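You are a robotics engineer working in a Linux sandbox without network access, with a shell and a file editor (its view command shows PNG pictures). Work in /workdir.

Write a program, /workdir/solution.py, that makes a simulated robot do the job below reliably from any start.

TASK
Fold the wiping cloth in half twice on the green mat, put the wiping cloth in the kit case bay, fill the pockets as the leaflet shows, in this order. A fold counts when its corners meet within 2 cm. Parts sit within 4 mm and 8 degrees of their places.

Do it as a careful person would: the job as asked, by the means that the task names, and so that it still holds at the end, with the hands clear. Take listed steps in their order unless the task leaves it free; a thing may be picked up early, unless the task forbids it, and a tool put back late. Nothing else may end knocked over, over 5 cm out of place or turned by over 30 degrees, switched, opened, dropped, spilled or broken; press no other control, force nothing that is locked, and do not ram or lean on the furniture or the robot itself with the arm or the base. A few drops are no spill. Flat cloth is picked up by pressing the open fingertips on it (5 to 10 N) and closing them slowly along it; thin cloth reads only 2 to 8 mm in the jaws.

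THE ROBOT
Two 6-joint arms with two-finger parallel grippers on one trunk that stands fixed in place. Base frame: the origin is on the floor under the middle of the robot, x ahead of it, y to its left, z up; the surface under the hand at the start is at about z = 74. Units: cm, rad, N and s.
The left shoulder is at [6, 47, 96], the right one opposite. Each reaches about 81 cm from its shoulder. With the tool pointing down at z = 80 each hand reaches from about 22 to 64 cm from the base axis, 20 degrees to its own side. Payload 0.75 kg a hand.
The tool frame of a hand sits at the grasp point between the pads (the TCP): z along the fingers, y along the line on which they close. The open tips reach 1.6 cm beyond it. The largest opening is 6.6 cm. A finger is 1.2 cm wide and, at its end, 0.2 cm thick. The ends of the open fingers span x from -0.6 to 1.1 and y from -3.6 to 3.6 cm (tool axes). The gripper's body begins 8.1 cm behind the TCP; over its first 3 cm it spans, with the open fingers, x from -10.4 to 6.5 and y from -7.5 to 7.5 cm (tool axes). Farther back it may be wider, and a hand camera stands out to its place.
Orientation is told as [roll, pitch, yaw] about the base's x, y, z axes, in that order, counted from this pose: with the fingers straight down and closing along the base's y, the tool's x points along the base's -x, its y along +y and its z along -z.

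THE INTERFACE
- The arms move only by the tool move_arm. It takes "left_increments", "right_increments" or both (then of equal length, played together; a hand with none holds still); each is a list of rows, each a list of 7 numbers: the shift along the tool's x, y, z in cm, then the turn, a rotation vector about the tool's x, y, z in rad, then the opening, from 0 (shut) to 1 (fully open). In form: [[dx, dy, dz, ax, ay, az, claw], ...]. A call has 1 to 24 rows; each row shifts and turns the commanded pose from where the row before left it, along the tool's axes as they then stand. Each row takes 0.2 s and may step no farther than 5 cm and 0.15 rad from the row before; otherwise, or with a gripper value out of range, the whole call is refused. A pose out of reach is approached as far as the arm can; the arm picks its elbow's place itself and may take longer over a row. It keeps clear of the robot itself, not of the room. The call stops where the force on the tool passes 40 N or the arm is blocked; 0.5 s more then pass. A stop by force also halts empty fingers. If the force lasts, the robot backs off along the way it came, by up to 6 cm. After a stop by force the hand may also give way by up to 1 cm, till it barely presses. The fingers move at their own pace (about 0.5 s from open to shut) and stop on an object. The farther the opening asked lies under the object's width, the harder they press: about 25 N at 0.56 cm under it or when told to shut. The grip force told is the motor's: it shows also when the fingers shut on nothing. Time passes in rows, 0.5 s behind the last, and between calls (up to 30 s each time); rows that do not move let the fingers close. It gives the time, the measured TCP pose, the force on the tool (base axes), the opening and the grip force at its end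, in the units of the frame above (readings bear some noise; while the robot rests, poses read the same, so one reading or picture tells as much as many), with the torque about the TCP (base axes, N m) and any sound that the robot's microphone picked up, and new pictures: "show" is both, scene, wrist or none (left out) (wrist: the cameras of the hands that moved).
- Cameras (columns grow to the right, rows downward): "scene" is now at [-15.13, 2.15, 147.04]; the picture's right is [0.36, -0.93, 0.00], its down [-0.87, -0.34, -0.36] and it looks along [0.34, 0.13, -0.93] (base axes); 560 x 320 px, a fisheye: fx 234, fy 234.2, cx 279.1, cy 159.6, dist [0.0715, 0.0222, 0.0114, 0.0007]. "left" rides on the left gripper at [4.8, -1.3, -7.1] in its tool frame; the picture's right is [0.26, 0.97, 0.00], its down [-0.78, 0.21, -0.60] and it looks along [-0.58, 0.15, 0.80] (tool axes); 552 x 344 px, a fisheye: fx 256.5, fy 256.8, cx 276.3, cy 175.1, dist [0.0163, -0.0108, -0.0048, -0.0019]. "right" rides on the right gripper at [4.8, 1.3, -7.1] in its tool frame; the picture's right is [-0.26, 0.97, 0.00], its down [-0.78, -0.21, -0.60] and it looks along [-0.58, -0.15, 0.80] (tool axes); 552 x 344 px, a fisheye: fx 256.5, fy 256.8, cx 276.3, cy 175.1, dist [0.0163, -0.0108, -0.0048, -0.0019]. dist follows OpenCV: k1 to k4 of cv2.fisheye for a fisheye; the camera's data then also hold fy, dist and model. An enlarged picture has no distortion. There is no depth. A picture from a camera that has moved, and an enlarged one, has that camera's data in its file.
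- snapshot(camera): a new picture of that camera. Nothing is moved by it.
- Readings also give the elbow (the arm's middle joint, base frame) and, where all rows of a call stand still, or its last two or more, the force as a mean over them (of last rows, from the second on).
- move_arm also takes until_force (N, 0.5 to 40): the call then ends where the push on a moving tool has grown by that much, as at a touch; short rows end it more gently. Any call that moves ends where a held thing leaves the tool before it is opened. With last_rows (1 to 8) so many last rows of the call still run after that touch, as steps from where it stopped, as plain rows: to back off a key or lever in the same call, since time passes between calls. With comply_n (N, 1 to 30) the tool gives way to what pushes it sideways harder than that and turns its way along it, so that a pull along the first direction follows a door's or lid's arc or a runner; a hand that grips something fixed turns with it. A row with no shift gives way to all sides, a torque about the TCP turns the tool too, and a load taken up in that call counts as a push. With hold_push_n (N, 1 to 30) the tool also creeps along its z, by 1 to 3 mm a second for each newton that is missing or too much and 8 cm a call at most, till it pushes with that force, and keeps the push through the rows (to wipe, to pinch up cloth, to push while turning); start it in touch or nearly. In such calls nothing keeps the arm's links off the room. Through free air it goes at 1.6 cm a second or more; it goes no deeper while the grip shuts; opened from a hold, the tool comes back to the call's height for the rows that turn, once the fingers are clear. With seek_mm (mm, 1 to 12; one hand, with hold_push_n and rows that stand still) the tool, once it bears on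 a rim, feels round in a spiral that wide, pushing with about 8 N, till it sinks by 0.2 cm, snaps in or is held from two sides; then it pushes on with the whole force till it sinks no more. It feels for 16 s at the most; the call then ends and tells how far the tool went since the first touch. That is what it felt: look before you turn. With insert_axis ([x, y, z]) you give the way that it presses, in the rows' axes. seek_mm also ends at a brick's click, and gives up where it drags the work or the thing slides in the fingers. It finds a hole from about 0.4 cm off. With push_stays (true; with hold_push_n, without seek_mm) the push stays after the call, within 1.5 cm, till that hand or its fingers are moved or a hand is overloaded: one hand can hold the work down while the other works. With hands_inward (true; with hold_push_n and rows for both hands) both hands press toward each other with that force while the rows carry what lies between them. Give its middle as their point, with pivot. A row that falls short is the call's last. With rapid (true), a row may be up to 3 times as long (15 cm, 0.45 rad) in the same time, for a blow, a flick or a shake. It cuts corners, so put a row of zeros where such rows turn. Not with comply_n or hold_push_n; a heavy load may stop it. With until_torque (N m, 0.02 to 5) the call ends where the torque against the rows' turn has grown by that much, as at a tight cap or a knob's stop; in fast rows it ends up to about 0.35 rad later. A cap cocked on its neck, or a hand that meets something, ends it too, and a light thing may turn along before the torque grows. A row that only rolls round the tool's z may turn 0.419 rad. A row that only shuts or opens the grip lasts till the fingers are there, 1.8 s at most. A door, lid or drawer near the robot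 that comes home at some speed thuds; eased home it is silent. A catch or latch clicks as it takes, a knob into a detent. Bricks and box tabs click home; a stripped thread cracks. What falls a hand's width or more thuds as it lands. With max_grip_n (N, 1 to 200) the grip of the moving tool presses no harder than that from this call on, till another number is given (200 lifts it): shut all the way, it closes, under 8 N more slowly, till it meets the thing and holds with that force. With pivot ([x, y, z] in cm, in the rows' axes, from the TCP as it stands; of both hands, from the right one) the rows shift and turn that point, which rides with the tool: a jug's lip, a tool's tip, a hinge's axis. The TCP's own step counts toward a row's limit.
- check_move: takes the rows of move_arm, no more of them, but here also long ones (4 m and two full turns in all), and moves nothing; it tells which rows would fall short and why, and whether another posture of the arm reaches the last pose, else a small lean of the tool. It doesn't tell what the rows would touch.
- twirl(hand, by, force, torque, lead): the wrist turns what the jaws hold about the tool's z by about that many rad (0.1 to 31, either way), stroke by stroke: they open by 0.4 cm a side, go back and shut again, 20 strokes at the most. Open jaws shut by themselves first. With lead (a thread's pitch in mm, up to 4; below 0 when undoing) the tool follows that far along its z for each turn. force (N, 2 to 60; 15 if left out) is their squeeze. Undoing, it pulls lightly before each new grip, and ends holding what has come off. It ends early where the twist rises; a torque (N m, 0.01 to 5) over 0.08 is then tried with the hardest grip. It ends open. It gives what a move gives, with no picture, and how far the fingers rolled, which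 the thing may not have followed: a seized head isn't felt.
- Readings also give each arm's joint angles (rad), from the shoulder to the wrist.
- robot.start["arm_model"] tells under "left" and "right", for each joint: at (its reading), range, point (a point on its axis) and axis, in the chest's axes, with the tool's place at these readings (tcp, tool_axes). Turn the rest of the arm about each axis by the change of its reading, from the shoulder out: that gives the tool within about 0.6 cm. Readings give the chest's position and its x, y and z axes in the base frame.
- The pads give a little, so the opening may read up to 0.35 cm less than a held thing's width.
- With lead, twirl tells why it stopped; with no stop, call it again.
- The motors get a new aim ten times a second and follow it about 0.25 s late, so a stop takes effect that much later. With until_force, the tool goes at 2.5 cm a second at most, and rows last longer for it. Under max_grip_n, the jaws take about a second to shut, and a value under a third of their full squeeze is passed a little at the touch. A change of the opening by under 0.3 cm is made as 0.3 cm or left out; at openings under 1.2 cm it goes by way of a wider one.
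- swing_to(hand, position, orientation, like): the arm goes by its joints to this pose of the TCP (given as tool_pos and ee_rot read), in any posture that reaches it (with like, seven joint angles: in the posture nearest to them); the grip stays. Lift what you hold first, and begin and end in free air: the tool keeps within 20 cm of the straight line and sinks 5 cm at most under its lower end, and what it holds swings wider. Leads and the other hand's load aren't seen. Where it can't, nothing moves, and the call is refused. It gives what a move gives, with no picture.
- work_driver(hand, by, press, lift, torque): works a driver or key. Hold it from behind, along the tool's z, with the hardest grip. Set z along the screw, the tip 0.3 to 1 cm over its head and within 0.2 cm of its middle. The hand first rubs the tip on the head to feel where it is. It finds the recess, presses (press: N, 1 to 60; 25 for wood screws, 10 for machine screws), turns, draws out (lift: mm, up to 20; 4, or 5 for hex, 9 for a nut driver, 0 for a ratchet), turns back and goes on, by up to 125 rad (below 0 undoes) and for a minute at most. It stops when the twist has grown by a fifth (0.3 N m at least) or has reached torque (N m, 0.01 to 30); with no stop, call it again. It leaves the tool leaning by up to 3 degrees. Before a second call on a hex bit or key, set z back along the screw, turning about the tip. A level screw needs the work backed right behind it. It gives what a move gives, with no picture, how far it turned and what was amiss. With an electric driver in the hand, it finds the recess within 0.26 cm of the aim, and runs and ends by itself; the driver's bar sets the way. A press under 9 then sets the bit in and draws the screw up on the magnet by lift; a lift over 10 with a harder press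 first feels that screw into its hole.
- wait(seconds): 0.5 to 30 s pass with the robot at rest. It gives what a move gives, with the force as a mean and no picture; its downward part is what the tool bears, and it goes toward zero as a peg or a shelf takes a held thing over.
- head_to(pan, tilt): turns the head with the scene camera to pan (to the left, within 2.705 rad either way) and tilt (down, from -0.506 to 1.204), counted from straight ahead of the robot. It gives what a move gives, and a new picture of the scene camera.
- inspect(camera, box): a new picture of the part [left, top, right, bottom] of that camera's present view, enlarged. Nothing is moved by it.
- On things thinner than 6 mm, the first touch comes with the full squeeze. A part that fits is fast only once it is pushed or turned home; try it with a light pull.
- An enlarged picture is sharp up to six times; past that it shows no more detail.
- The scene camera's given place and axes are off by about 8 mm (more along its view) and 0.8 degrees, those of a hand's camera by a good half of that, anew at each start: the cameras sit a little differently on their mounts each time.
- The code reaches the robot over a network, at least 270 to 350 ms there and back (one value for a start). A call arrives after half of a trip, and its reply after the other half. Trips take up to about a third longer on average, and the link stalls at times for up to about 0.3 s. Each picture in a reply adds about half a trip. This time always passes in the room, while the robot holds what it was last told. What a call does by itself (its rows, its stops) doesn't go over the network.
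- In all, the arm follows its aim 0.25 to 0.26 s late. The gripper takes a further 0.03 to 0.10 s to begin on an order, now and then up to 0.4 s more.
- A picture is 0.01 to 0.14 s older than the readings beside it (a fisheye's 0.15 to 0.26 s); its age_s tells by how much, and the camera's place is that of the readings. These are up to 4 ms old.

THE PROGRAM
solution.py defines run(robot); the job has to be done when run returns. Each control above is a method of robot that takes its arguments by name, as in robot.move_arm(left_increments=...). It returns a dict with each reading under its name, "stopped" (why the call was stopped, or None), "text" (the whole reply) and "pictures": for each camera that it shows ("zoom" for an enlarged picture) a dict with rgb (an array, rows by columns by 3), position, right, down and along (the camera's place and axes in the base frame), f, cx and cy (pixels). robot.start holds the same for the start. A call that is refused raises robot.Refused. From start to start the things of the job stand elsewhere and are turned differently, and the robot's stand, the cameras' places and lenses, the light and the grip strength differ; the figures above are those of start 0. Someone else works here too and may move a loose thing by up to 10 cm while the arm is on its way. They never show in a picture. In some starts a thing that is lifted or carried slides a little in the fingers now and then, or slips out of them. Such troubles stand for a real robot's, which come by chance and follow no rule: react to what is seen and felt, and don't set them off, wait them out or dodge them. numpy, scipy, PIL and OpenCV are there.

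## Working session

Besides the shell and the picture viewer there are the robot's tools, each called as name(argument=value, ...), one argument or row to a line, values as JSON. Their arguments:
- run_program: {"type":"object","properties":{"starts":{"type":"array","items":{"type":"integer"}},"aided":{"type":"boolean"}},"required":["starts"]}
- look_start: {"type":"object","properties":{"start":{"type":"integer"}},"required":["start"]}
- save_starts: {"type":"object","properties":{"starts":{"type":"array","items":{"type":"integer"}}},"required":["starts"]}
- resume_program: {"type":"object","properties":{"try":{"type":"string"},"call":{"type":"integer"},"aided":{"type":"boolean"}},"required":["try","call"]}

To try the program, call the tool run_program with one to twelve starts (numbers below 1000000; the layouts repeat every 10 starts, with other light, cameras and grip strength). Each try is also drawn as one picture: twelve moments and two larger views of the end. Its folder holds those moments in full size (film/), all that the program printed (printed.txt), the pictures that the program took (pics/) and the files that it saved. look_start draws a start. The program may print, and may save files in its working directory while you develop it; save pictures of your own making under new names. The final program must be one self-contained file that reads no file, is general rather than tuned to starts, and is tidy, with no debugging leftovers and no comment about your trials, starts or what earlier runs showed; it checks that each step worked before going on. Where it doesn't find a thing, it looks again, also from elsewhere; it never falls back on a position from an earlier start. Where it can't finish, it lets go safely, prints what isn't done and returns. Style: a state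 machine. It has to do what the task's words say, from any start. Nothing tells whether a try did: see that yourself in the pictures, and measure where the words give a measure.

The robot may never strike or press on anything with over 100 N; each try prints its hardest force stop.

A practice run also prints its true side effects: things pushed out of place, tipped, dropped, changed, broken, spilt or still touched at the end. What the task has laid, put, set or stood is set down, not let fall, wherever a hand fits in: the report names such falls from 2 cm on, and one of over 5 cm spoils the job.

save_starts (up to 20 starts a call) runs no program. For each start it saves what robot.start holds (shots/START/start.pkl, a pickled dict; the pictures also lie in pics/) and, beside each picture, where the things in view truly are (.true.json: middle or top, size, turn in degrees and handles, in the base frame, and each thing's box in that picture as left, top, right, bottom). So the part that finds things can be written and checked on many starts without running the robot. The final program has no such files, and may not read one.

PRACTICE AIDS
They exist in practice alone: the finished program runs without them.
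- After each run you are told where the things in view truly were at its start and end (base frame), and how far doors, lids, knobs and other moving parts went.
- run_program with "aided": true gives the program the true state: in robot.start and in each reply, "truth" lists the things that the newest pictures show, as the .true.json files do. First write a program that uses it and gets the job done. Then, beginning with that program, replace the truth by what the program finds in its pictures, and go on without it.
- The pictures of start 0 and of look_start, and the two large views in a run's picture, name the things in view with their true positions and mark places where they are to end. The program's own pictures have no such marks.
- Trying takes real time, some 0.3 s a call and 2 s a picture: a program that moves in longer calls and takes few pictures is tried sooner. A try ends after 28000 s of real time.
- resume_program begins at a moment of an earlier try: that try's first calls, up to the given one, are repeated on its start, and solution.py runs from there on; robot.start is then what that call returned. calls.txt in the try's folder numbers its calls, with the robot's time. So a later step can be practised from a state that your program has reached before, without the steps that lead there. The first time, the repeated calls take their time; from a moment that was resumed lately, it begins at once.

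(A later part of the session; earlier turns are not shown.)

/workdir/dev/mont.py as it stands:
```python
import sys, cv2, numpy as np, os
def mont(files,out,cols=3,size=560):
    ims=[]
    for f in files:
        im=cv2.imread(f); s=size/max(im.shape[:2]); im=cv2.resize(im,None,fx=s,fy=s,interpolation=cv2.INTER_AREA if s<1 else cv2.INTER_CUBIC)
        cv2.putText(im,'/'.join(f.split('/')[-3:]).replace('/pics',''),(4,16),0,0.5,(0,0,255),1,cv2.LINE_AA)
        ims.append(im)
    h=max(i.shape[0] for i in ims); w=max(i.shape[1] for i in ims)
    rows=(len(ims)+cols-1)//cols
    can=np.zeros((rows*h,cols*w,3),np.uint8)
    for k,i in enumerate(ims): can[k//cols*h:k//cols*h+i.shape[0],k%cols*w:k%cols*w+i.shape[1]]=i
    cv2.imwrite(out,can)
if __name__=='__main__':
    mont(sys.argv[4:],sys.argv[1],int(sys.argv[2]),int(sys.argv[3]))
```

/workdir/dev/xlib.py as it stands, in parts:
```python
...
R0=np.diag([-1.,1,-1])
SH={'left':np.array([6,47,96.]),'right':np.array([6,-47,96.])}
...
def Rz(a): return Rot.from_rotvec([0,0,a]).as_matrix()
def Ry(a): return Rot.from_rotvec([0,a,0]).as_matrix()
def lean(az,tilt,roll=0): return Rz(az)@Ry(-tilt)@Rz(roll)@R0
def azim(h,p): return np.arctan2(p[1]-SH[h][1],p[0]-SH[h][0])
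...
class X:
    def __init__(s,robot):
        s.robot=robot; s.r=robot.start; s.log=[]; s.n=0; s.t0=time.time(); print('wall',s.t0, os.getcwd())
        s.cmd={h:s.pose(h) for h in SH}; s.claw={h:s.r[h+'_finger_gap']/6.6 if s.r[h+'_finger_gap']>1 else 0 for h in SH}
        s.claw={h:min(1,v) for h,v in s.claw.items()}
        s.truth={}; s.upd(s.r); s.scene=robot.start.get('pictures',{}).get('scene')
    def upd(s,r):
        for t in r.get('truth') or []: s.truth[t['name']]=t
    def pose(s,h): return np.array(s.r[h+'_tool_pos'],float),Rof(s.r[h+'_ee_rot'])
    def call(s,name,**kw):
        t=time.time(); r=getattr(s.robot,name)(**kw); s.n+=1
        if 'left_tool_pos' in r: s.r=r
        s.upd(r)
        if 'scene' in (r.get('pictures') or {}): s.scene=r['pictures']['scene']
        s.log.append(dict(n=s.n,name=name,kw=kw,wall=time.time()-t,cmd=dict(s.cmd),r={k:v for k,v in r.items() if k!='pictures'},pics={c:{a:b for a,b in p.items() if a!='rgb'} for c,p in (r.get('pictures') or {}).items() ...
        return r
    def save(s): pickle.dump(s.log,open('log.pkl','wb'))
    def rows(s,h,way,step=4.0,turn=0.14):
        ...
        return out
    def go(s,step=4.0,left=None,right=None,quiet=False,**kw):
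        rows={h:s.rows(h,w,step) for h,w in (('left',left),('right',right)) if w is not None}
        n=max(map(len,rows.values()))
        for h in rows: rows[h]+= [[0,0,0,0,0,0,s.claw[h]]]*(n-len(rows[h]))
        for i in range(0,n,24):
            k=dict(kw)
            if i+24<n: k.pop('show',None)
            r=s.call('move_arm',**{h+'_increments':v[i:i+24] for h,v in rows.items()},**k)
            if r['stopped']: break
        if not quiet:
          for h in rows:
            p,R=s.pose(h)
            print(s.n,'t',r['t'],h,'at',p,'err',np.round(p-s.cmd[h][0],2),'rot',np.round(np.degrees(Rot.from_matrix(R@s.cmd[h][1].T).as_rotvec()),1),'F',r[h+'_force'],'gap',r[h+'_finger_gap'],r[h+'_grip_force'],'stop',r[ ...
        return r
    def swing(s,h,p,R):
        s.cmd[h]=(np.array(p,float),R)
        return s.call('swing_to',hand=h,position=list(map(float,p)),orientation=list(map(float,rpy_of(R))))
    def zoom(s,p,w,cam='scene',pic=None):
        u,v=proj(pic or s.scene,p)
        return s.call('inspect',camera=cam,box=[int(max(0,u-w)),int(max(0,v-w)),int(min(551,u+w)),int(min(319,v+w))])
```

View /workdir/view/a.png

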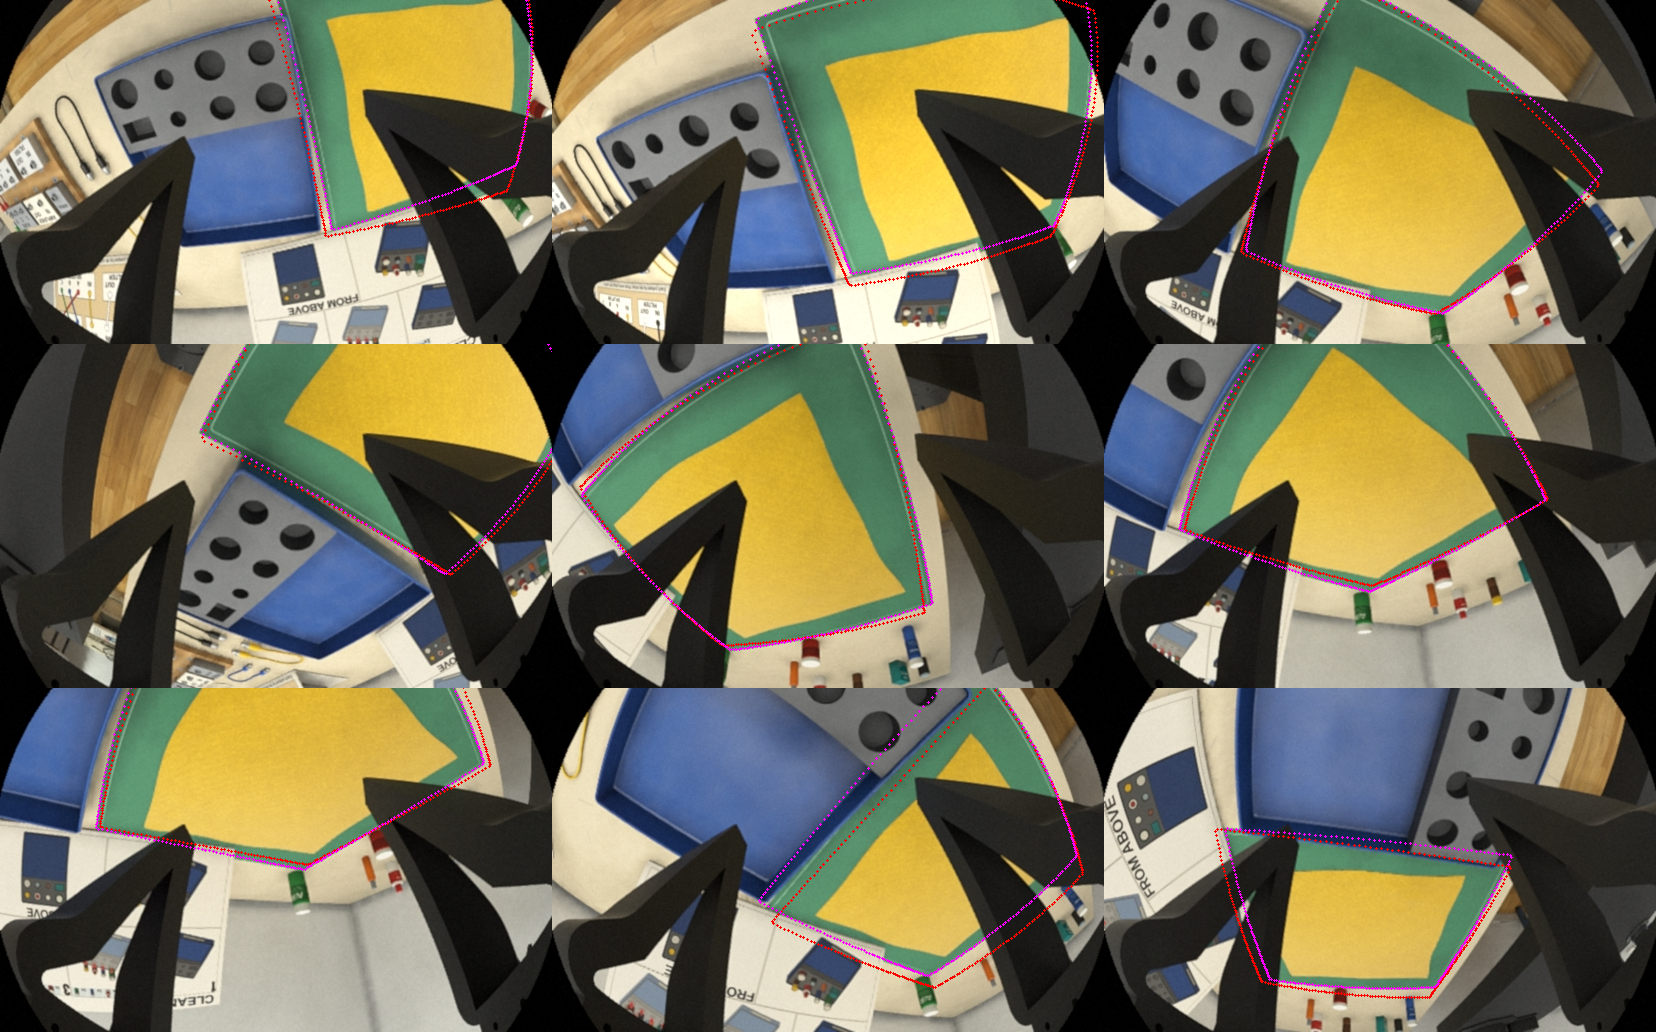

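```bash
cd /workdir; python3 - <<'E'
s=open('dev/xlib.py').read()
s=s.replace("print('wall',s.t0, os.getcwd())","s.out=open('log.txt','w',buffering=1); s.no=int(os.getcwd().split('start')[-1].split('_')[0])")
s=s.replace("            print(s.n,","            s.say(s.n,")
s=s.replace("    def upd(s,r):","    def say(s,*a): print(*a,file=s.out)\n    def upd(s,r):")
s=s.replace("def go(s,step=4.0,left=None,right=None,quiet=False,**kw):","def go(s,step=4.0,left=None,right=None,quiet=False,still=0,**kw):").replace("n=max(map(len,rows.values()))","n=max(map(len,rows.values()))+still")
s+='''
def unit(v): v=np.array(v,float); return v/np.linalg.norm(v)
def need_tilt(h,p,reach=59.0):
    r=np.hypot(*(np.array(p)-SH[h])[:2])
    for t in np.arange(0,1.2,0.01):
        if np.hypot(r-20*np.sin(t),p[2]+20*np.cos(t)-96)<reach: break
    return t
def leaned(h,p,R,t=None):
    t=need_tilt(h,p) if t is None else t; az=azim(h,p)
    return Rz(az)@Ry(-t)@Rz(-az)@R
'''
open('dev/xlib.py','w').write(s)
E
cat > dev/e2.py <<'E'
def run(robot):
    x=X(robot)
    try: main(x)
    finally: x.save()
def main(x):
    x.swing('right',[30,-45,108],R0); x.swing('left',[30,50,108],R0)
    x.call('head_to',pan=0,tilt=0.8)
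    T=x.truth
    x.zoom(T['green mat']['top'],70); x.zoom(T['kit case']['centre'],47); x.zoom([48,36,78],47)
    v=x.no//10
    for h,sg in (('right',-1),('left',1)):
        P=[([36,sg*12,100],0,0),([32,sg*5,92],0,0),([32,sg*5,92],0,sg*0.8),([32,sg*5,86],0,sg*1.5),([34,0,82],0,sg*0.5),([40,sg*5,90],0.6,0),([55,sg*10,86],0.6,0),([45,sg*20,94],0,sg*1.2),([52,sg*28,96],0,sg*2.0),([35,sg*35,98],0,sg*1.2),([28,sg*20,95],0,sg*.5),([50,sg*15,92],0,sg*2.6),([36,sg*12,100],0,0)]
        if h=='right': P[-1:]=[([45,-35,90],0,0),([56,-36,88],0.3,0),([54,-38,90],0,1.5),([36,-36,90],0,-.5),([36,sg*12,100],0,0)]
        for p,tilt,roll in P:
            R=lean(azim(h,p),tilt,0) if tilt else leaned(h,p,Rz(-roll)@R0)
            x.go(**{h:[(p,R)]},show='wrist',still=4)
        x.go(**{h:[([30,sg*30,98],R0)]})
    C=np.array(T['wiping cloth']['corners'])
    near={'left':C[np.argmax(C[:,1]-C[:,0])],'right':C[np.argmax(-C[:,1]-C[:,0])]}
    far={'left':C[np.argmax(C[:,1]+C[:,0])],'right':C[np.argmax(-C[:,1]+C[:,0])]}
    # closing angle from y, opening, inset x, inset y
    ang,op,ix,iy=[(0,4,1.2,2.6),(np.pi/2,4,2.6,1.4),(np.pi/4,4,1.2,1.2),(-np.pi/4,4,2.6,2.6),(np.pi/2,6.6,3.8,1.5),(np.pi/2,3,0.6,1.5)][v%6]
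    G={};RR={};E={}
    for h,sg in (('right',-1),('left',1)):
        G[h]=near[h]+[ix,-sg*iy,0]; RR[h]=Rz(sg*ang)@R0 if ang<1.5 else Rz(-sg*ang)@R0
        E[h]=far[h]+[-ix,-sg*iy,0]
    c=op/6.6
    both=lambda f:{h:f(h) for h in G}
    x.go(**both(lambda h:[([*G[h][:2],84],RR[h],c),([*G[h][:2],78.5],None)]),still=3)
    x.go(**both(lambda h:[(x.cmd[h][0]+[*(G[h]-x.pose(h)[0])[:2],0],None)]),still=2,show='wrist')
    x.go(**both(lambda h:[(x.cmd[h][0],None,c,12)]),hold_push_n=7,show='wrist')
    for h in G: x.zoom(x.pose(h)[0],25)
    x.go(**both(lambda h:[(x.cmd[h][0],None,0,14)]),hold_push_n=7,still=2)
    x.say(x.r['text'])
    for h in G: x.cmd[h]=(x.pose(h)[0],x.cmd[h][1])
    x.go(**both(lambda h:[(x.cmd[h][0]+[.5,0,4.5],None)]),step=1,still=2,show='wrist')
    x.say(x.truth['wiping cloth'])
    for h in G: x.zoom(x.pose(h)[0],25)
    def arc(h,ts):
        o=[]
        for t in ts:
            p=G[h]+(E[h]-G[h])*t; p[2]=77.5+10*np.sin(np.pi*t)**.8
            o.append((x_off[h]+p,leaned(h,p,RR[h])))
        return o
    x_off={h:np.zeros(3) for h in G}
    x.go(**both(lambda h:arc(h,np.linspace(.1,.5,9))),step=2)
    x.zoom(T['green mat']['top'],55)
    x.go(**both(lambda h:arc(h,np.linspace(.55,.9999,10))),step=2,still=2,show='wrist')
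    x.zoom(T['green mat']['top'],55); x.say(x.truth['wiping cloth'])
    x.go(**both(lambda h:[(x.cmd[h][0],None,.5,5)]),still=2)
    x.go(**both(lambda h:[(x.cmd[h][0]+[-1,0,6],None),([34,35*np.sign(SH[h][1]),100],R0)]),step=3)
    x.zoom(T['green mat']['top'],55); x.say(x.truth['wiping cloth'])
E
cat dev/xlib.py dev/e2.py > solution.py
```

```text
(no output)
```

run_program(
  starts=[1,11,21,31,41,51],
  aided=true,
)

```text
start 1: the program ran to its end; ended at 153 s after 54 calls; force stops 0; side effects: none; picture: runs/005_start1/film.png
truly, at the start (base frame, cm): wiping cloth middle [48.6, -0.1, 74.1], its own corners [[30.6, 15.3, 74.1], [33.2, -16.9, 74.1], [65.5, -14.9, 74.1], [62.9, 17.3, 74.1]], 100% lying open; green mat top [48.5, 0.0, 74.0], turned -90.0 degrees; kit case bay top [41.4, -34.6, 74.4], turned -110.0 degrees; kit case middle [46.9, -36.6, 76.0], turned -110.0 degrees; air duster can middle [58.2, 45.7, 78.8], turned 67.0 degrees; swab tube middle [27.6, 26.1, 78.2], turned 11.0 degrees; solvent bottle middle [38.5, 38.1, 78.2], turned -166.0 degrees; grease stick middle [49.1, 36.4, 77.7], turned -159.0 degrees; wipes box middle [48.0, 29.0, 76.9], turned 17.0 degrees; ferrule cleaner middle [68.4, 27.1, 78.0], turned -70.0 degrees; eye loupe middle [55.3, 38.1, 76.5], turned -148.0 degrees; dust cap pot middle [63.0, 27.1, 76.5], turned -57.0 degrees
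truly, at the end (base frame, cm): wiping cloth middle [54.7, 3.4, 74.4], its own corners [[62.0, 17.6, 75.5], [40.2, -0.5, 74.1], [63.4, -13.3, 74.1], [63.4, 19.0, 74.1]], 57% lying open; green mat top [48.5, 0.0, 74.0], turned -90.0 degrees; kit case bay top [41.4, -34.6, 74.4], turned -110.0 degrees; kit case middle [46.9, -36.6, 76.0], turned -110.0 degrees; air duster can middle [58.2, 45.7, 78.8], turned 67.0 degrees; swab tube middle [27.6, 26.1, 78.2], turned 11.0 degrees; solvent bottle middle [38.5, 38.1, 78.2], turned -166.0 degrees; grease stick middle [49.1, 36.4, 77.7], turned -159.0 degrees; wipes box middle [48.0, 29.0, 76.9], turned 17.0 degrees; ferrule cleaner middle [68.4, 27.1, 78.0], turned -70.0 degrees; eye loupe middle [55.3, 38.1, 76.5], turned -148.0 degrees; dust cap pot middle [63.0, 27.1, 76.5], turned -57.0 degrees; black coax plug middle [42.7, -56.6, 74.7], turned 86.0 degrees; black coax jumper middle [34.1, -59.0, 74.3]; black coax plug middle [42.7, -61.4, 74.7], turned 85.0 degrees; yellow coax plug middle [50.3, -61.4, 74.7], turned -91.0 degrees

start 11: the program ran to its end; ended at 160 s after 54 calls; force stops 0; side effects: none; picture: runs/005_start11/film.png
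truly, at the start (base frame, cm): wiping cloth middle [48.6, -0.1, 74.1], its own corners [[30.6, 15.3, 74.1], [33.2, -16.9, 74.1], [65.5, -14.9, 74.1], [62.9, 17.3, 74.1]], 100% lying open; green mat top [48.5, 0.0, 74.0], turned -90.0 degrees; kit case bay top [41.4, -34.6, 74.4], turned -110.0 degrees; kit case middle [46.9, -36.6, 76.0], turned -110.0 degrees; air duster can middle [58.2, 45.7, 78.8], turned 67.0 degrees; swab tube middle [27.6, 26.1, 78.2], turned 11.0 degrees; solvent bottle middle [38.5, 38.1, 78.2], turned -166.0 degrees; grease stick middle [49.1, 36.4, 77.7], turned -159.0 degrees; wipes box middle [48.0, 29.0, 76.9], turned 17.0 degrees; ferrule cleaner middle [68.4, 27.1, 78.0], turned -70.0 degrees; eye loupe middle [55.3, 38.1, 76.5], turned -148.0 degrees; dust cap pot middle [63.0, 27.1, 76.5], turned -57.0 degrees
truly, at the end (base frame, cm): wiping cloth middle [52.7, 5.0, 74.6], its own corners [[57.4, 16.0, 74.4], [35.9, 4.0, 74.1], [60.9, -13.8, 74.1], [62.2, 18.4, 74.1]], 59% lying open; green mat top [48.5, 0.0, 74.0], turned -90.0 degrees; kit case bay top [41.4, -34.6, 74.4], turned -110.0 degrees; kit case middle [46.9, -36.6, 76.0], turned -110.0 degrees; air duster can middle [58.2, 45.7, 78.8], turned 67.0 degrees; swab tube middle [27.6, 26.1, 78.2], turned 11.0 degrees; solvent bottle middle [38.5, 38.1, 78.2], turned -166.0 degrees; grease stick middle [49.1, 36.4, 77.7], turned -159.0 degrees; wipes box middle [48.0, 29.0, 76.9], turned 17.0 degrees; ferrule cleaner middle [68.4, 27.1, 78.0], turned -70.0 degrees; eye loupe middle [55.3, 38.1, 76.5], turned -148.0 degrees; dust cap pot middle [63.0, 27.1, 76.5], turned -57.0 degrees; black coax plug middle [42.7, -56.6, 74.7], turned 86.0 degrees; black coax jumper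 middle [34.1, -59.0, 74.3]; black coax plug middle [42.7, -61.4, 74.7], turned 85.0 degrees

start 21: the program ran to its end; ended at 155 s after 54 calls; force stops 0; side effects: none; picture: runs/005_start21/film.png
truly, at the start (base frame, cm): wiping cloth middle [48.6, -0.1, 74.1], its own corners [[30.6, 15.3, 74.1], [33.2, -16.9, 74.1], [65.5, -14.9, 74.1], [62.9, 17.3, 74.1]], 100% lying open; green mat top [48.5, 0.0, 74.0], turned -90.0 degrees; kit case bay top [41.4, -34.6, 74.4], turned -110.0 degrees; kit case middle [46.9, -36.6, 76.0], turned -110.0 degrees; air duster can middle [58.2, 45.7, 78.8], turned 67.0 degrees; swab tube middle [27.6, 26.1, 78.2], turned 11.0 degrees; solvent bottle middle [38.5, 38.1, 78.2], turned -166.0 degrees; grease stick middle [49.1, 36.4, 77.7], turned -159.0 degrees; wipes box middle [48.0, 29.0, 76.9], turned 17.0 degrees; ferrule cleaner middle [68.4, 27.1, 78.0], turned -70.0 degrees; eye loupe middle [55.3, 38.1, 76.5], turned -148.0 degrees; dust cap pot middle [63.0, 27.1, 76.5], turned -57.0 degrees
truly, at the end (base frame, cm): wiping cloth middle [54.8, -5.9, 74.5], its own corners [[36.3, -4.6, 74.1], [62.6, -17.1, 75.0], [71.0, -15.1, 74.1], [57.7, 14.0, 74.1]], 66% lying open; green mat top [48.5, 0.0, 74.0], turned -90.0 degrees; kit case bay top [41.4, -34.6, 74.4], turned -110.0 degrees; kit case middle [46.9, -36.6, 76.0], turned -110.0 degrees; air duster can middle [58.2, 45.7, 78.8], turned 67.0 degrees; swab tube middle [27.6, 26.1, 78.2], turned 11.0 degrees; solvent bottle middle [38.5, 38.1, 78.2], turned -166.0 degrees; grease stick middle [49.1, 36.4, 77.7], turned -159.0 degrees; wipes box middle [48.0, 29.0, 76.9], turned 17.0 degrees; ferrule cleaner middle [68.4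, 27.1, 78.0], turned -70.0 degrees; eye loupe middle [55.3, 38.1, 76.5], turned -148.0 degrees; dust cap pot middle [63.0, 27.1, 76.5], turned -57.0 degrees; black coax plug middle [42.7, -56.6, 74.7], turned 86.0 degrees; black coax jumper middle [34.1, -59.0, 74.3]; black coax plug middle [42.7, -61.4, 74.7], turned 85.0 degrees

start 31: the program ran to its end; ended at 156 s after 54 calls; force stops 0; side effects: none; picture: runs/005_start31/film.png
truly, at the start (base frame, cm): wiping cloth middle [48.6, -0.1, 74.1], its own corners [[30.6, 15.4, 74.1], [33.3, -16.9, 74.1], [65.5, -14.9, 74.1], [62.9, 17.3, 74.1]], 100% lying open; green mat top [48.5, 0.0, 74.0], turned -90.0 degrees; kit case bay top [41.4, -34.6, 74.4], turned -110.0 degrees; kit case middle [46.9, -36.6, 76.0], turned -110.0 degrees; air duster can middle [58.2, 45.7, 78.8], turned 67.0 degrees; swab tube middle [27.5, 26.1, 78.2], turned 12.0 degrees; solvent bottle middle [38.4, 38.1, 78.2], turned -166.0 degrees; grease stick middle [49.1, 36.4, 77.7], turned -159.0 degrees; wipes box middle [48.0, 29.0, 76.9], turned 17.0 degrees; ferrule cleaner middle [68.4, 27.1, 78.0], turned -70.0 degrees; eye loupe middle [55.3, 38.1, 76.5], turned -148.0 degrees; dust cap pot middle [63.0, 27.2, 76.5], turned -57.0 degrees
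truly, at the end (base frame, cm): wiping cloth middle [54.1, 1.6, 74.4], its own corners [[57.3, 16.9, 75.0], [39.1, -2.0, 74.1], [63.7, -14.9, 74.1], [61.8, 17.4, 74.1]], 58% lying open; green mat top [48.5, 0.0, 74.0], turned -90.0 degrees; kit case bay top [41.4, -34.6, 74.4], turned -110.0 degrees; kit case middle [46.9, -36.6, 76.0], turned -110.0 degrees; air duster can middle [58.2, 45.7, 78.8], turned 67.0 degrees; swab tube middle [27.5, 26.1, 78.2], turned 12.0 degrees; solvent bottle middle [38.4, 38.1, 78.2], turned -166.0 degrees; grease stick middle [49.1, 36.4, 77.7], turned -159.0 degrees; wipes box middle [48.0, 29.0, 76.9], turned 17.0 degrees; ferrule cleaner middle [68.4, 27.1, 78.0], turned -70.0 degrees; eye loupe middle [55.3, 38.1, 76.5], turned -148.0 degrees; dust cap pot middle [63.0, 27.2, 76.5], turned -57.0 degrees; black coax plug middle [42.7, -56.6, 74.7], turned 86.0 degrees; black coax jumper middle [34.1, -59.0, 74.3]; black coax plug middle [42.7, -61.4, 74.7], turned 85.0 degrees

start 41: the program ran to its end; ended at 152 s after 54 calls; force stops 0; side effects: none; picture: runs/005_start41/film.png
truly, at the start (base frame, cm): wiping cloth middle [48.6, -0.1, 74.1], its own corners [[30.6, 15.4, 74.1], [33.3, -16.9, 74.1], [65.5, -14.9, 74.1], [62.9, 17.3, 74.1]], 100% lying open; green mat top [48.5, 0.0, 74.0], turned -90.0 degrees; kit case bay top [41.4, -34.6, 74.4], turned -110.0 degrees; kit case middle [46.9, -36.6, 76.0], turned -110.0 degrees; air duster can middle [58.2, 45.7, 78.8], turned 67.0 degrees; swab tube middle [27.5, 26.1, 78.2], turned 12.0 degrees; solvent bottle middle [38.4, 38.1, 78.2], turned -166.0 degrees; grease stick middle [49.1, 36.4, 77.7], turned -159.0 degrees; wipes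 box middle [48.0, 29.0, 76.9], turned 17.0 degrees; ferrule cleaner middle [68.4, 27.1, 78.0], turned -70.0 degrees; eye loupe middle [55.3, 38.1, 76.5], turned -148.0 degrees; dust cap pot middle [63.0, 27.2, 76.5], turned -57.0 degrees
truly, at the end (base frame, cm): wiping cloth middle [55.3, 0.3, 74.4], its own corners [[55.6, 16.2, 74.5], [59.2, -15.0, 74.5], [61.1, -15.5, 74.1], [58.7, 16.7, 74.1]], 45% lying open; green mat top [48.5, 0.0, 74.0], turned -90.0 degrees; kit case bay top [41.4, -34.6, 74.4], turned -110.0 degrees; kit case middle [46.9, -36.6, 76.0], turned -110.0 degrees; air duster can middle [58.2, 45.7, 78.8], turned 67.0 degrees; swab tube middle [27.5, 26.1, 78.2], turned 12.0 degrees; solvent bottle middle [38.4, 38.1, 78.2], turned -166.0 degrees; grease stick middle [49.1, 36.4, 77.7], turned -159.0 degrees; wipes box middle [48.0, 29.0, 76.9], turned 17.0 degrees; ferrule cleaner middle [68.4, 27.1, 78.0], turned -70.0 degrees; eye loupe middle [55.3, 38.1, 76.5], turned -148.0 degrees; dust cap pot middle [63.0, 27.2, 76.5], turned -57.0 degrees; black coax plug middle [42.7, -56.6, 74.7], turned 86.0 degrees; black coax jumper middle [34.1, -59.0, 74.3]; black coax plug middle [42.7, -61.4, 74.7], turned 85.0 degrees; yellow coax plug middle [50.3, -61.4, 74.7], turned -91.0 degrees

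start 51: the program ran to its end; ended at 146 s after 54 calls; force stops 0; side effects: none; picture: runs/005_start51/film.png
truly, at the start (base frame, cm): wiping cloth middle [48.6, -0.1, 74.1], its own corners [[30.6, 15.3, 74.1], [33.2, -16.9, 74.1], [65.5, -14.9, 74.1], [62.9, 17.3, 74.1]], 100% lying open; green mat top [48.5, 0.0, 74.0], turned -90.0 degrees; kit case bay top [41.4, -34.6, 74.4], turned -110.0 degrees; kit case middle [46.9, -36.6, 76.0], turned -110.0 degrees; air duster can middle [58.2, 45.7, 78.8], turned 67.0 degrees; swab tube middle [27.6, 26.1, 78.2], turned 11.0 degrees; solvent bottle middle [38.5, 38.1, 78.2], turned -166.0 degrees; grease stick middle [49.1, 36.4, 77.7], turned -159.0 degrees; wipes box middle [48.0, 29.0, 76.9], turned 17.0 degrees; ferrule cleaner middle [68.4, 27.1, 78.0], turned -70.0 degrees; eye loupe middle [55.3, 38.1, 76.5], turned -148.0 degrees; dust cap pot middle [63.0, 27.1, 76.5], turned -57.0 degrees
truly, at the end (base frame, cm): wiping cloth middle [47.6, -0.2, 74.1], its own corners [[29.8, 15.0, 74.2], [32.6, -16.8, 74.1], [64.6, -14.9, 74.1], [61.7, 17.3, 74.1]], 100% lying open; green mat top [48.5, 0.0, 74.0], turned -90.0 degrees; kit case bay top [41.4, -34.6, 74.4], turned -110.0 degrees; kit case middle [46.9, -36.6, 76.0], turned -110.0 degrees; air duster can middle [58.2, 45.7, 78.8], turned 67.0 degrees; swab tube middle [27.6, 26.1, 78.2], turned 11.0 degrees; solvent bottle middle [38.5, 38.1, 78.2], turned -166.0 degrees; grease stick middle [49.1, 36.4, 77.7], turned -159.0 degrees; wipes box middle [48.0, 29.0, 76.9], turned 17.0 degrees; ferrule cleaner middle [68.4, 27.1, 78.0], turned -70.0 degrees; eye loupe middle [55.3, 38.1, 76.5], turned -148.0 degrees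; dust cap pot middle [63.0, 27.1, 76.5], turned -57.0 degrees; black coax plug middle [42.7, -56.6, 74.7], turned 86.0 degrees; black coax jumper middle [34.1, -59.0, 74.3]; black coax plug middle [42.7, -61.4, 74.7], turned 85.0 degrees
```

```bash
cd /workdir; for s in 1 41 51; do grep -E "^(3[6-9]|4[0-9]|5[0-9]) t|^\{|push|sank" runs/005_start$s/log.txt | sed "s/.*'own_corners'//" | cut -c1-200; echo; done; F=""; for s in 1 21 31 41; do F="$F $(ls runs/005_start$s/pics/*zoom.png | tail -7 | sed -n '1,4p;6,7p')"; done; python3 dev/mont.py view/a.png 6 330 $F
```

```text
36 t 105.2 left at [49.7  15.08 91.09] err [-0.3   0.08 -0.91] rot [0.9 0.9 0.2] F [-6.8, 4.7, -2.2] gap 6.59 0.0 stop None wall 7.2 
37 t 110.9 left at [36.17 11.85 98.  ] err [ 0.17 -0.15 -2.  ] rot [1.5 1.3 0.2] F [5.5, -5.3, 0.7] gap 6.59 0.0 stop None wall 8.1 
38 t 113.0 left at [30.03 29.67 97.28] err [ 0.03 -0.33 -0.72] rot [0.8 1.1 0.1] F [2.7, -2.4, 0.8] gap 6.59 0.1 stop None wall 2.9 
39 t 116.0 left at [31.93 12.86 78.25] err [ 0.13  0.16 -0.25] rot [ 0.5  0.2 -0.2] F [1.9, -0.2, 1.9] gap 4.03 0.1 stop None wall 3.0 
39 t 116.0 right at [ 34.38 -14.44  78.25] err [-0.02 -0.14 -0.25] rot [-0.4  0.4  0.1] F [0.0, -0.4, 1.6] gap 4.0 0.1 stop None wall 3.0 
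40 t 117.6 left at [31.76 12.77 78.16] err [ 0.09  0.23 -0.34] rot [ 0.6  0.3 -0.2] F [-0.1, 1.4, 1.4] gap 4.03 0.2 stop None wall 5.8 
40 t 117.6 right at [ 34.28 -14.46  78.08] err [-0.14 -0.3  -0.42] rot [-0.5  0.5  0. ] F [-2.2, -2.9, 1.9] gap 4.0 0.0 stop None wall 5.8 
41 t 121.2 left at [31.86 12.53 75.77] err [ 0.19 -0.01 -2.73] rot [-0.  -0.1 -0.2] F [-2.7, 3.2, 11.9] gap 4.0 0.1 stop None wall 12.4 
41 t 121.2 right at [ 34.41 -14.2   75.8 ] err [-0.01 -0.04 -2.7 ] rot [-0.1  0.1  0. ] F [-2.4, -2.4, 12.5] gap 4.03 0.9 stop None wall 12.4 
44 t 133.6 left at [31.78 12.5  75.76] err [ 0.11 -0.04 -2.74] rot [-0.1 -0.1 -0. ] F [2.8, -3.5, 7.9] gap 0.15 33.7 stop None wall 41.8 
44 t 133.6 right at [ 34.44 -14.17  75.8 ] err [ 0.02 -0.01 -2.7 ] rot [-0.1  0.1  0.1] F [-0.5, -1.3, 10.3] gap 0.0 25.9 stop None wall 41.8 
45 t 135.9 left at [31.45 13.29 78.35] err [-0.83  0.79 -1.91] rot [ 2.1  1.5 -0. ] F [-0.8, 0.2, -2.8] gap 0.15 33.5 stop None wall 12.8 
45 t 135.9 right at [ 34.05 -14.89  77.94] err [-0.89 -0.72 -2.36] rot [-2.2  1.9  0. ] F [-0.9, -0.1, -3.7] gap 0.0 25.9 stop None wall 12.8 
: [[30.2, 15.0, 75.7], [31.8, -14.6, 74.1], [64.0, -13.6, 74.1], [61.8, 18.7, 74.1]], 'lies_open': 1.0}
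48 t 140.3 left at [46.22 13.98 86.89] err [-0.53  0.28 -0.61] rot [ 0.5  0.7 -0. ] F [-6.1, 4.6, -0.5] gap 0.15 33.0 stop None wall 11.1 
48 t 140.3 right at [ 48.92 -13.38  86.49] err [-0.43 -0.08 -1.01] rot [-0.6  0.5  0.1] F [-5.9, -5.7, -0.2] gap 0.0 26.0 stop None wall 11.1 
50 t 144.7 left at [61.18 14.78 76.81] err [-0.52  0.08 -0.71] rot [0.6 1.  0.2] F [-2.6, 0.8, 1.4] gap 0.15 32.8 stop None wall 14.2 
50 t 144.7 right at [ 63.7  -12.29  76.19] err [-0.6   0.01 -1.33] rot [-0.7  1.3  0.2] F [-7.2, -3.9, 1.8] gap 0.0 26.1 stop None wall 14.2 
: [[60.3, 16.3, 74.4], [40.2, -0.5, 74.1], [63.2, -13.5, 74.1], [63.6, 18.8, 74.1]], 'lies_open': 0.56}
52 t 147.9 left at [61.2 14.8 76.7] err [-0.5   0.1  -0.82] rot [0.6 1.  0.2] F [-7.6, 4.0, 1.2] gap 3.29 0.0 stop None wall 7.9 
52 t 147.9 right at [ 63.92 -12.32  76.16] err [-0.38 -0.02 -1.36] rot [-0.4  1.  -0.1] F [-5.7, -3.1, 1.3] gap 3.29 0.1 stop None wall 7.9 
53 t 152.3 left at [34.21 34.87 99.35] err [ 0.21 -0.13 -0.65] rot [ 0.4  1.3 -0. ] F [4.1, -2.5, 0.1] gap 3.29 0.1 stop None wall 7.4 
53 t 152.3 right at [ 34.24 -34.69  98.79] err [ 0.24  0.31 -1.21] rot [-0.3  1.1  0.1] F [4.3, 2.0, 1.9] gap 3.29 0.1 stop None wall 7.4 
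: [[62.0, 17.6, 75.5], [40.2, -0.5, 74.1], [63.4, -13.3, 74.1], [63.4, 19.0, 74.1]], 'lies_open': 0.57}

36 t 105.3 left at [49.77 14.97 91.3 ] err [-0.23 -0.03 -0.7 ] rot [0.6 0.7 0.3] F [-8.3, 5.7, -0.8] gap 6.6 0.0 stop None wall 6.7 
37 t 111.0 left at [36.26 11.83 98.07] err [ 0.26 -0.17 -1.93] rot [ 1.4  1.4 -0.2] F [5.5, -4.4, 0.0] gap 6.6 0.1 stop None wall 7.8 
38 t 113.0 left at [29.87 29.85 97.37] err [-0.13 -0.15 -0.63] rot [ 0.8  1.2 -0. ] F [4.2, -2.4, 0.6] gap 6.6 0.0 stop None wall 2.4 
39 t 117.3 left at [34.38 14.12 78.15] err [-0.02  0.22 -0.35] rot [0.2 0.3 0.2] F [1.2, -0.7, 2.0] gap 6.6 0.1 stop None wall 4.1 
39 t 117.3 right at [ 37.29 -15.52  78.46] err [ 0.19 -0.12 -0.04] rot [-0.2  0.3 -0.3] F [1.4, 1.1, 1.3] gap 6.6 0.1 stop None wall 4.1 
40 t 118.7 left at [34.25 14.13 77.95] err [-0.17  0.45 -0.55] rot [ 0.4  0.5 -0. ] F [-2.2, 2.9, 0.9] gap 6.6 0.3 stop None wall 6.3 
40 t 118.7 right at [ 37.11 -15.48  78.34] err [ 0.2  -0.2  -0.16] rot [-0.2  0.3 -0.1] F [1.2, 0.2, 1.9] gap 6.6 0.0 stop None wall 6.3 
41 t 122.3 left at [34.34 13.93 75.8 ] err [-0.08  0.25 -2.7 ] rot [0.1 0.2 0.2] F [-3.7, 3.7, 9.1] gap 6.58 0.2 stop None wall 12.4 
41 t 122.3 right at [ 37.17 -15.29  75.77] err [ 0.26 -0.01 -2.73] rot [ 0.2 -0.1  0. ] F [-3.0, -4.1, 15.6] gap 6.6 0.1 stop None wall 12.4 
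44 t 133.4 left at [34.52 13.76 75.75] err [ 0.1   0.08 -2.75] rot [-0.2 -0.3  0.2] F [1.1, 0.0, 9.6] gap 0.27 5.8 stop None wall 40.4 
44 t 133.4 right at [ 37.08 -15.27  75.79] err [ 0.17  0.01 -2.71] rot [0. 0. 0.] F [-0.6, 0.4, 9.2] gap 0.29 7.2 stop None wall 40.4 
45 t 135.6 left at [34.01 14.1  78.32] err [-1.01  0.34 -1.93] rot [1.4 1.4 0. ] F [0.0, -2.0, -2.1] gap 0.26 5.5 stop None wall 12.2 
45 t 135.6 right at [ 36.57 -15.69  78.17] err [-1.01 -0.42 -2.12] rot [-1.7  2.   0.1] F [-0.4, 2.1, -2.8] gap 0.27 6.5 stop None wall 12.2 
: [[33.3, 15.2, 74.2], [35.5, -16.8, 75.1], [61.4, -15.2, 74.1], [58.9, 17.1, 74.1]], 'lies_open': 0.84}
48 t 139.9 left at [46.03 14.96 86.73] err [-0.72  0.11 -0.77] rot [0.5 0.7 0.1] F [-6.0, 4.7, -1.4] gap 0.26 5.0 stop None wall 10.7 
48 t 139.9 right at [ 49.   -14.43  86.75] err [-0.4  -0.03 -0.75] rot [-0.5  0.8  0. ] F [-6.2, -5.2, -0.6] gap 0.27 6.5 stop None wall 10.7 
50 t 144.0 left at [58.37 15.87 76.81] err [-0.73  0.07 -0.71] rot [0.7 1.3 0. ] F [-5.4, 3.4, 2.1] gap 0.26 5.1 stop None wall 17.0 
50 t 144.0 right at [ 61.16 -13.49  76.59] err [-0.54 -0.09 -0.93] rot [-0.6  0.8  0.1] F [-6.6, -3.9, 2.4] gap 0.29 6.5 stop None wall 17.0 
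: [[56.0, 16.8, 74.4], [60.2, -14.2, 74.4], [61.5, -15.2, 74.1], [58.3, 16.9, 74.1]], 'lies_open': 0.42}
52 t 147.6 left at [58.39 15.88 76.67] err [-0.71  0.08 -0.85] rot [0.7 1.3 0. ] F [-5.9, 3.6, 1.3] gap 3.3 0.0 stop None wall 9.6 
52 t 147.6 right at [ 61.18 -13.49  76.6 ] err [-0.52 -0.09 -0.92] rot [-0.5  0.8  0.1] F [3.3, 2.3, -0.8] gap 3.28 0.0 stop None wall 9.6 
53 t 151.6 left at [34.18 34.69 99.65] err [ 0.18 -0.31 -0.35] rot [ 0.4  1.  -0.1] F [4.7, -2.0, 0.6] gap 3.3 0.0 stop None wall 8.0 
53 t 151.6 right at [ 34.37 -35.    99.21] err [ 0.37  0.   -0.79] rot [-0.7  0.9  0.7] F [3.2, 1.9, 0.9] gap 3.28 0.2 stop None wall 8.0 
: [[55.6, 16.2, 74.5], [59.2, -15.0, 74.5], [61.1, -15.5, 74.1], [58.7, 16.7, 74.1]], 'lies_open': 0.45}

36 t 104.1 left at [49.64 15.11 91.07] err [-0.36  0.11 -0.93] rot [0.7 0.7 0.3] F [-7.3, 5.8, -1.9] gap 6.6 0.1 stop None wall 6.5 
37 t 109.7 left at [36.29 11.87 98.07] err [ 0.29 -0.13 -1.93] rot [1.4 1.3 0.2] F [4.3, -4.2, -0.2] gap 6.6 0.1 stop None wall 6.6 
38 t 111.7 left at [30.18 30.01 97.34] err [ 0.18  0.01 -0.66] rot [0.7 1.2 0.1] F [2.9, -2.4, 1.1] gap 6.6 0.1 stop None wall 2.3 
39 t 115.9 left at [31.21 13.86 78.16] err [ 0.01  0.06 -0.34] rot [0.3 0.2 0.6] F [0.2, 0.3, 1.8] gap 3.0 0.0 stop None wall 4.4 
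39 t 115.9 right at [ 33.85 -15.42  78.18] err [ 0.05 -0.02 -0.32] rot [-0.1  0.1 -0.5] F [0.8, -0.1, 3.2] gap 2.96 0.0 stop None wall 4.4 
40 t 117.3 left at [31.21 13.86 78.15] err [ 0.02  0.12 -0.35] rot [0.3 0.2 0.5] F [-0.3, 0.9, 1.8] gap 3.0 0.0 stop None wall 4.2 
40 t 117.3 right at [ 33.82 -15.44  78.15] err [ 0.07 -0.06 -0.35] rot [-0.1  0.1 -0.4] F [0.7, 0.2, 1.3] gap 2.96 0.0 stop None wall 4.2 
41 t 120.9 left at [31.22 13.75 75.77] err [ 0.03  0.01 -2.73] rot [0.2 0.2 0.3] F [-3.7, 4.5, 10.8] gap 2.98 0.2 stop None wall 10.6 
41 t 120.9 right at [ 34.   -15.18  75.77] err [ 0.25  0.2  -2.73] rot [ 0.5 -0.5 -0.3] F [-2.5, -2.3, 14.1] gap 2.93 0.1 stop None wall 10.6 
44 t 126.5 left at [31.33 13.6  75.73] err [ 0.14 -0.14 -2.77] rot [ 0.1 -0.2  0.1] F [-1.2, 1.4, 5.9] gap 0.32 0.0 stop stopped in row 12 (right hand): the held thing left the tool; the commanded pos
44 t 126.5 right at [ 33.88 -15.27  75.76] err [ 0.13  0.11 -2.74] rot [ 0.1 -0.3  0. ] F [1.1, 1.5, 7.4] gap 0.38 0.0 stop stopped in row 12 (right hand): the held thing left the tool; the commanded 
45 t 128.7 left at [31.23 14.07 79.1 ] err [-0.6   0.47 -1.13] rot [1.4 0.7 0.1] F [-1.7, -0.3, -2.2] gap 0.0 25.6 stop None wall 7.1 
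45 t 128.7 right at [ 33.86 -15.69  78.96] err [-0.52 -0.42 -1.3 ] rot [-1.2  0.8  0. ] F [-1.3, 0.3, -3.4] gap 0.0 25.8 stop None wall 7.1 
: [[29.8, 15.0, 74.2], [32.6, -16.8, 74.1], [64.6, -14.9, 74.1], [61.7, 17.3, 74.1]], 'lies_open': 1.0}
48 t 133.1 left at [46.5  14.88 87.65] err [-0.25  0.08  0.15] rot [-0.1 -0.2  0.2] F [-5.3, 4.5, -0.5] gap 0.0 25.5 stop None wall 3.4 
48 t 133.1 right at [ 49.07 -14.48  87.9 ] err [-0.28 -0.08  0.4 ] rot [ 0.3 -0.5  0.1] F [-6.1, -5.0, -1.1] gap 0.0 25.5 stop None wall 3.4 
50 t 137.4 left at [61.98 15.66 77.71] err [-0.32 -0.14  0.19] rot [0.1 0.8 0. ] F [-9.4, 5.4, 2.0] gap 0.0 25.7 stop None wall 5.8 
50 t 137.4 right at [ 64.59 -13.13  77.92] err [-0.31  0.27  0.4 ] rot [-0.   0.3  0.4] F [-8.5, -5.3, 1.5] gap 0.0 25.9 stop None wall 5.8 
: [[29.8, 15.0, 74.2], [32.6, -16.8, 74.1], [64.6, -14.9, 74.1], [61.7, 17.3, 74.1]], 'lies_open': 1.0}
52 t 141.1 left at [62.21 15.58 77.62] err [-0.09 -0.22  0.1 ] rot [-0.2  0.3  0.1] F [-0.3, -0.6, 0.8] gap 3.3 0.2 stop None wall 2.2 
52 t 141.1 right at [ 64.82 -13.08  77.93] err [-0.08  0.32  0.41] rot [ 0.5 -0.1  0.1] F [-0.7, -0.4, 1.8] gap 3.3 0.1 stop None wall 2.2 
53 t 145.3 left at [34.07 34.85 99.72] err [ 0.07 -0.15 -0.28] rot [-0.4  0.1 -0.5] F [4.3, -1.8, 0.7] gap 3.3 0.0 stop None wall 4.6 
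53 t 145.3 right at [ 34.07 -34.93  99.48] err [ 0.07  0.07 -0.52] rot [ 0.2 -0.2  1. ] F [3.2, 2.3, 0.8] gap 3.3 0.0 stop None wall 4.6 
: [[29.8, 15.0, 74.2], [32.6, -16.8, 74.1], [64.6, -14.9, 74.1], [61.7, 17.3, 74.1]], 'lies_open': 1.0}
```

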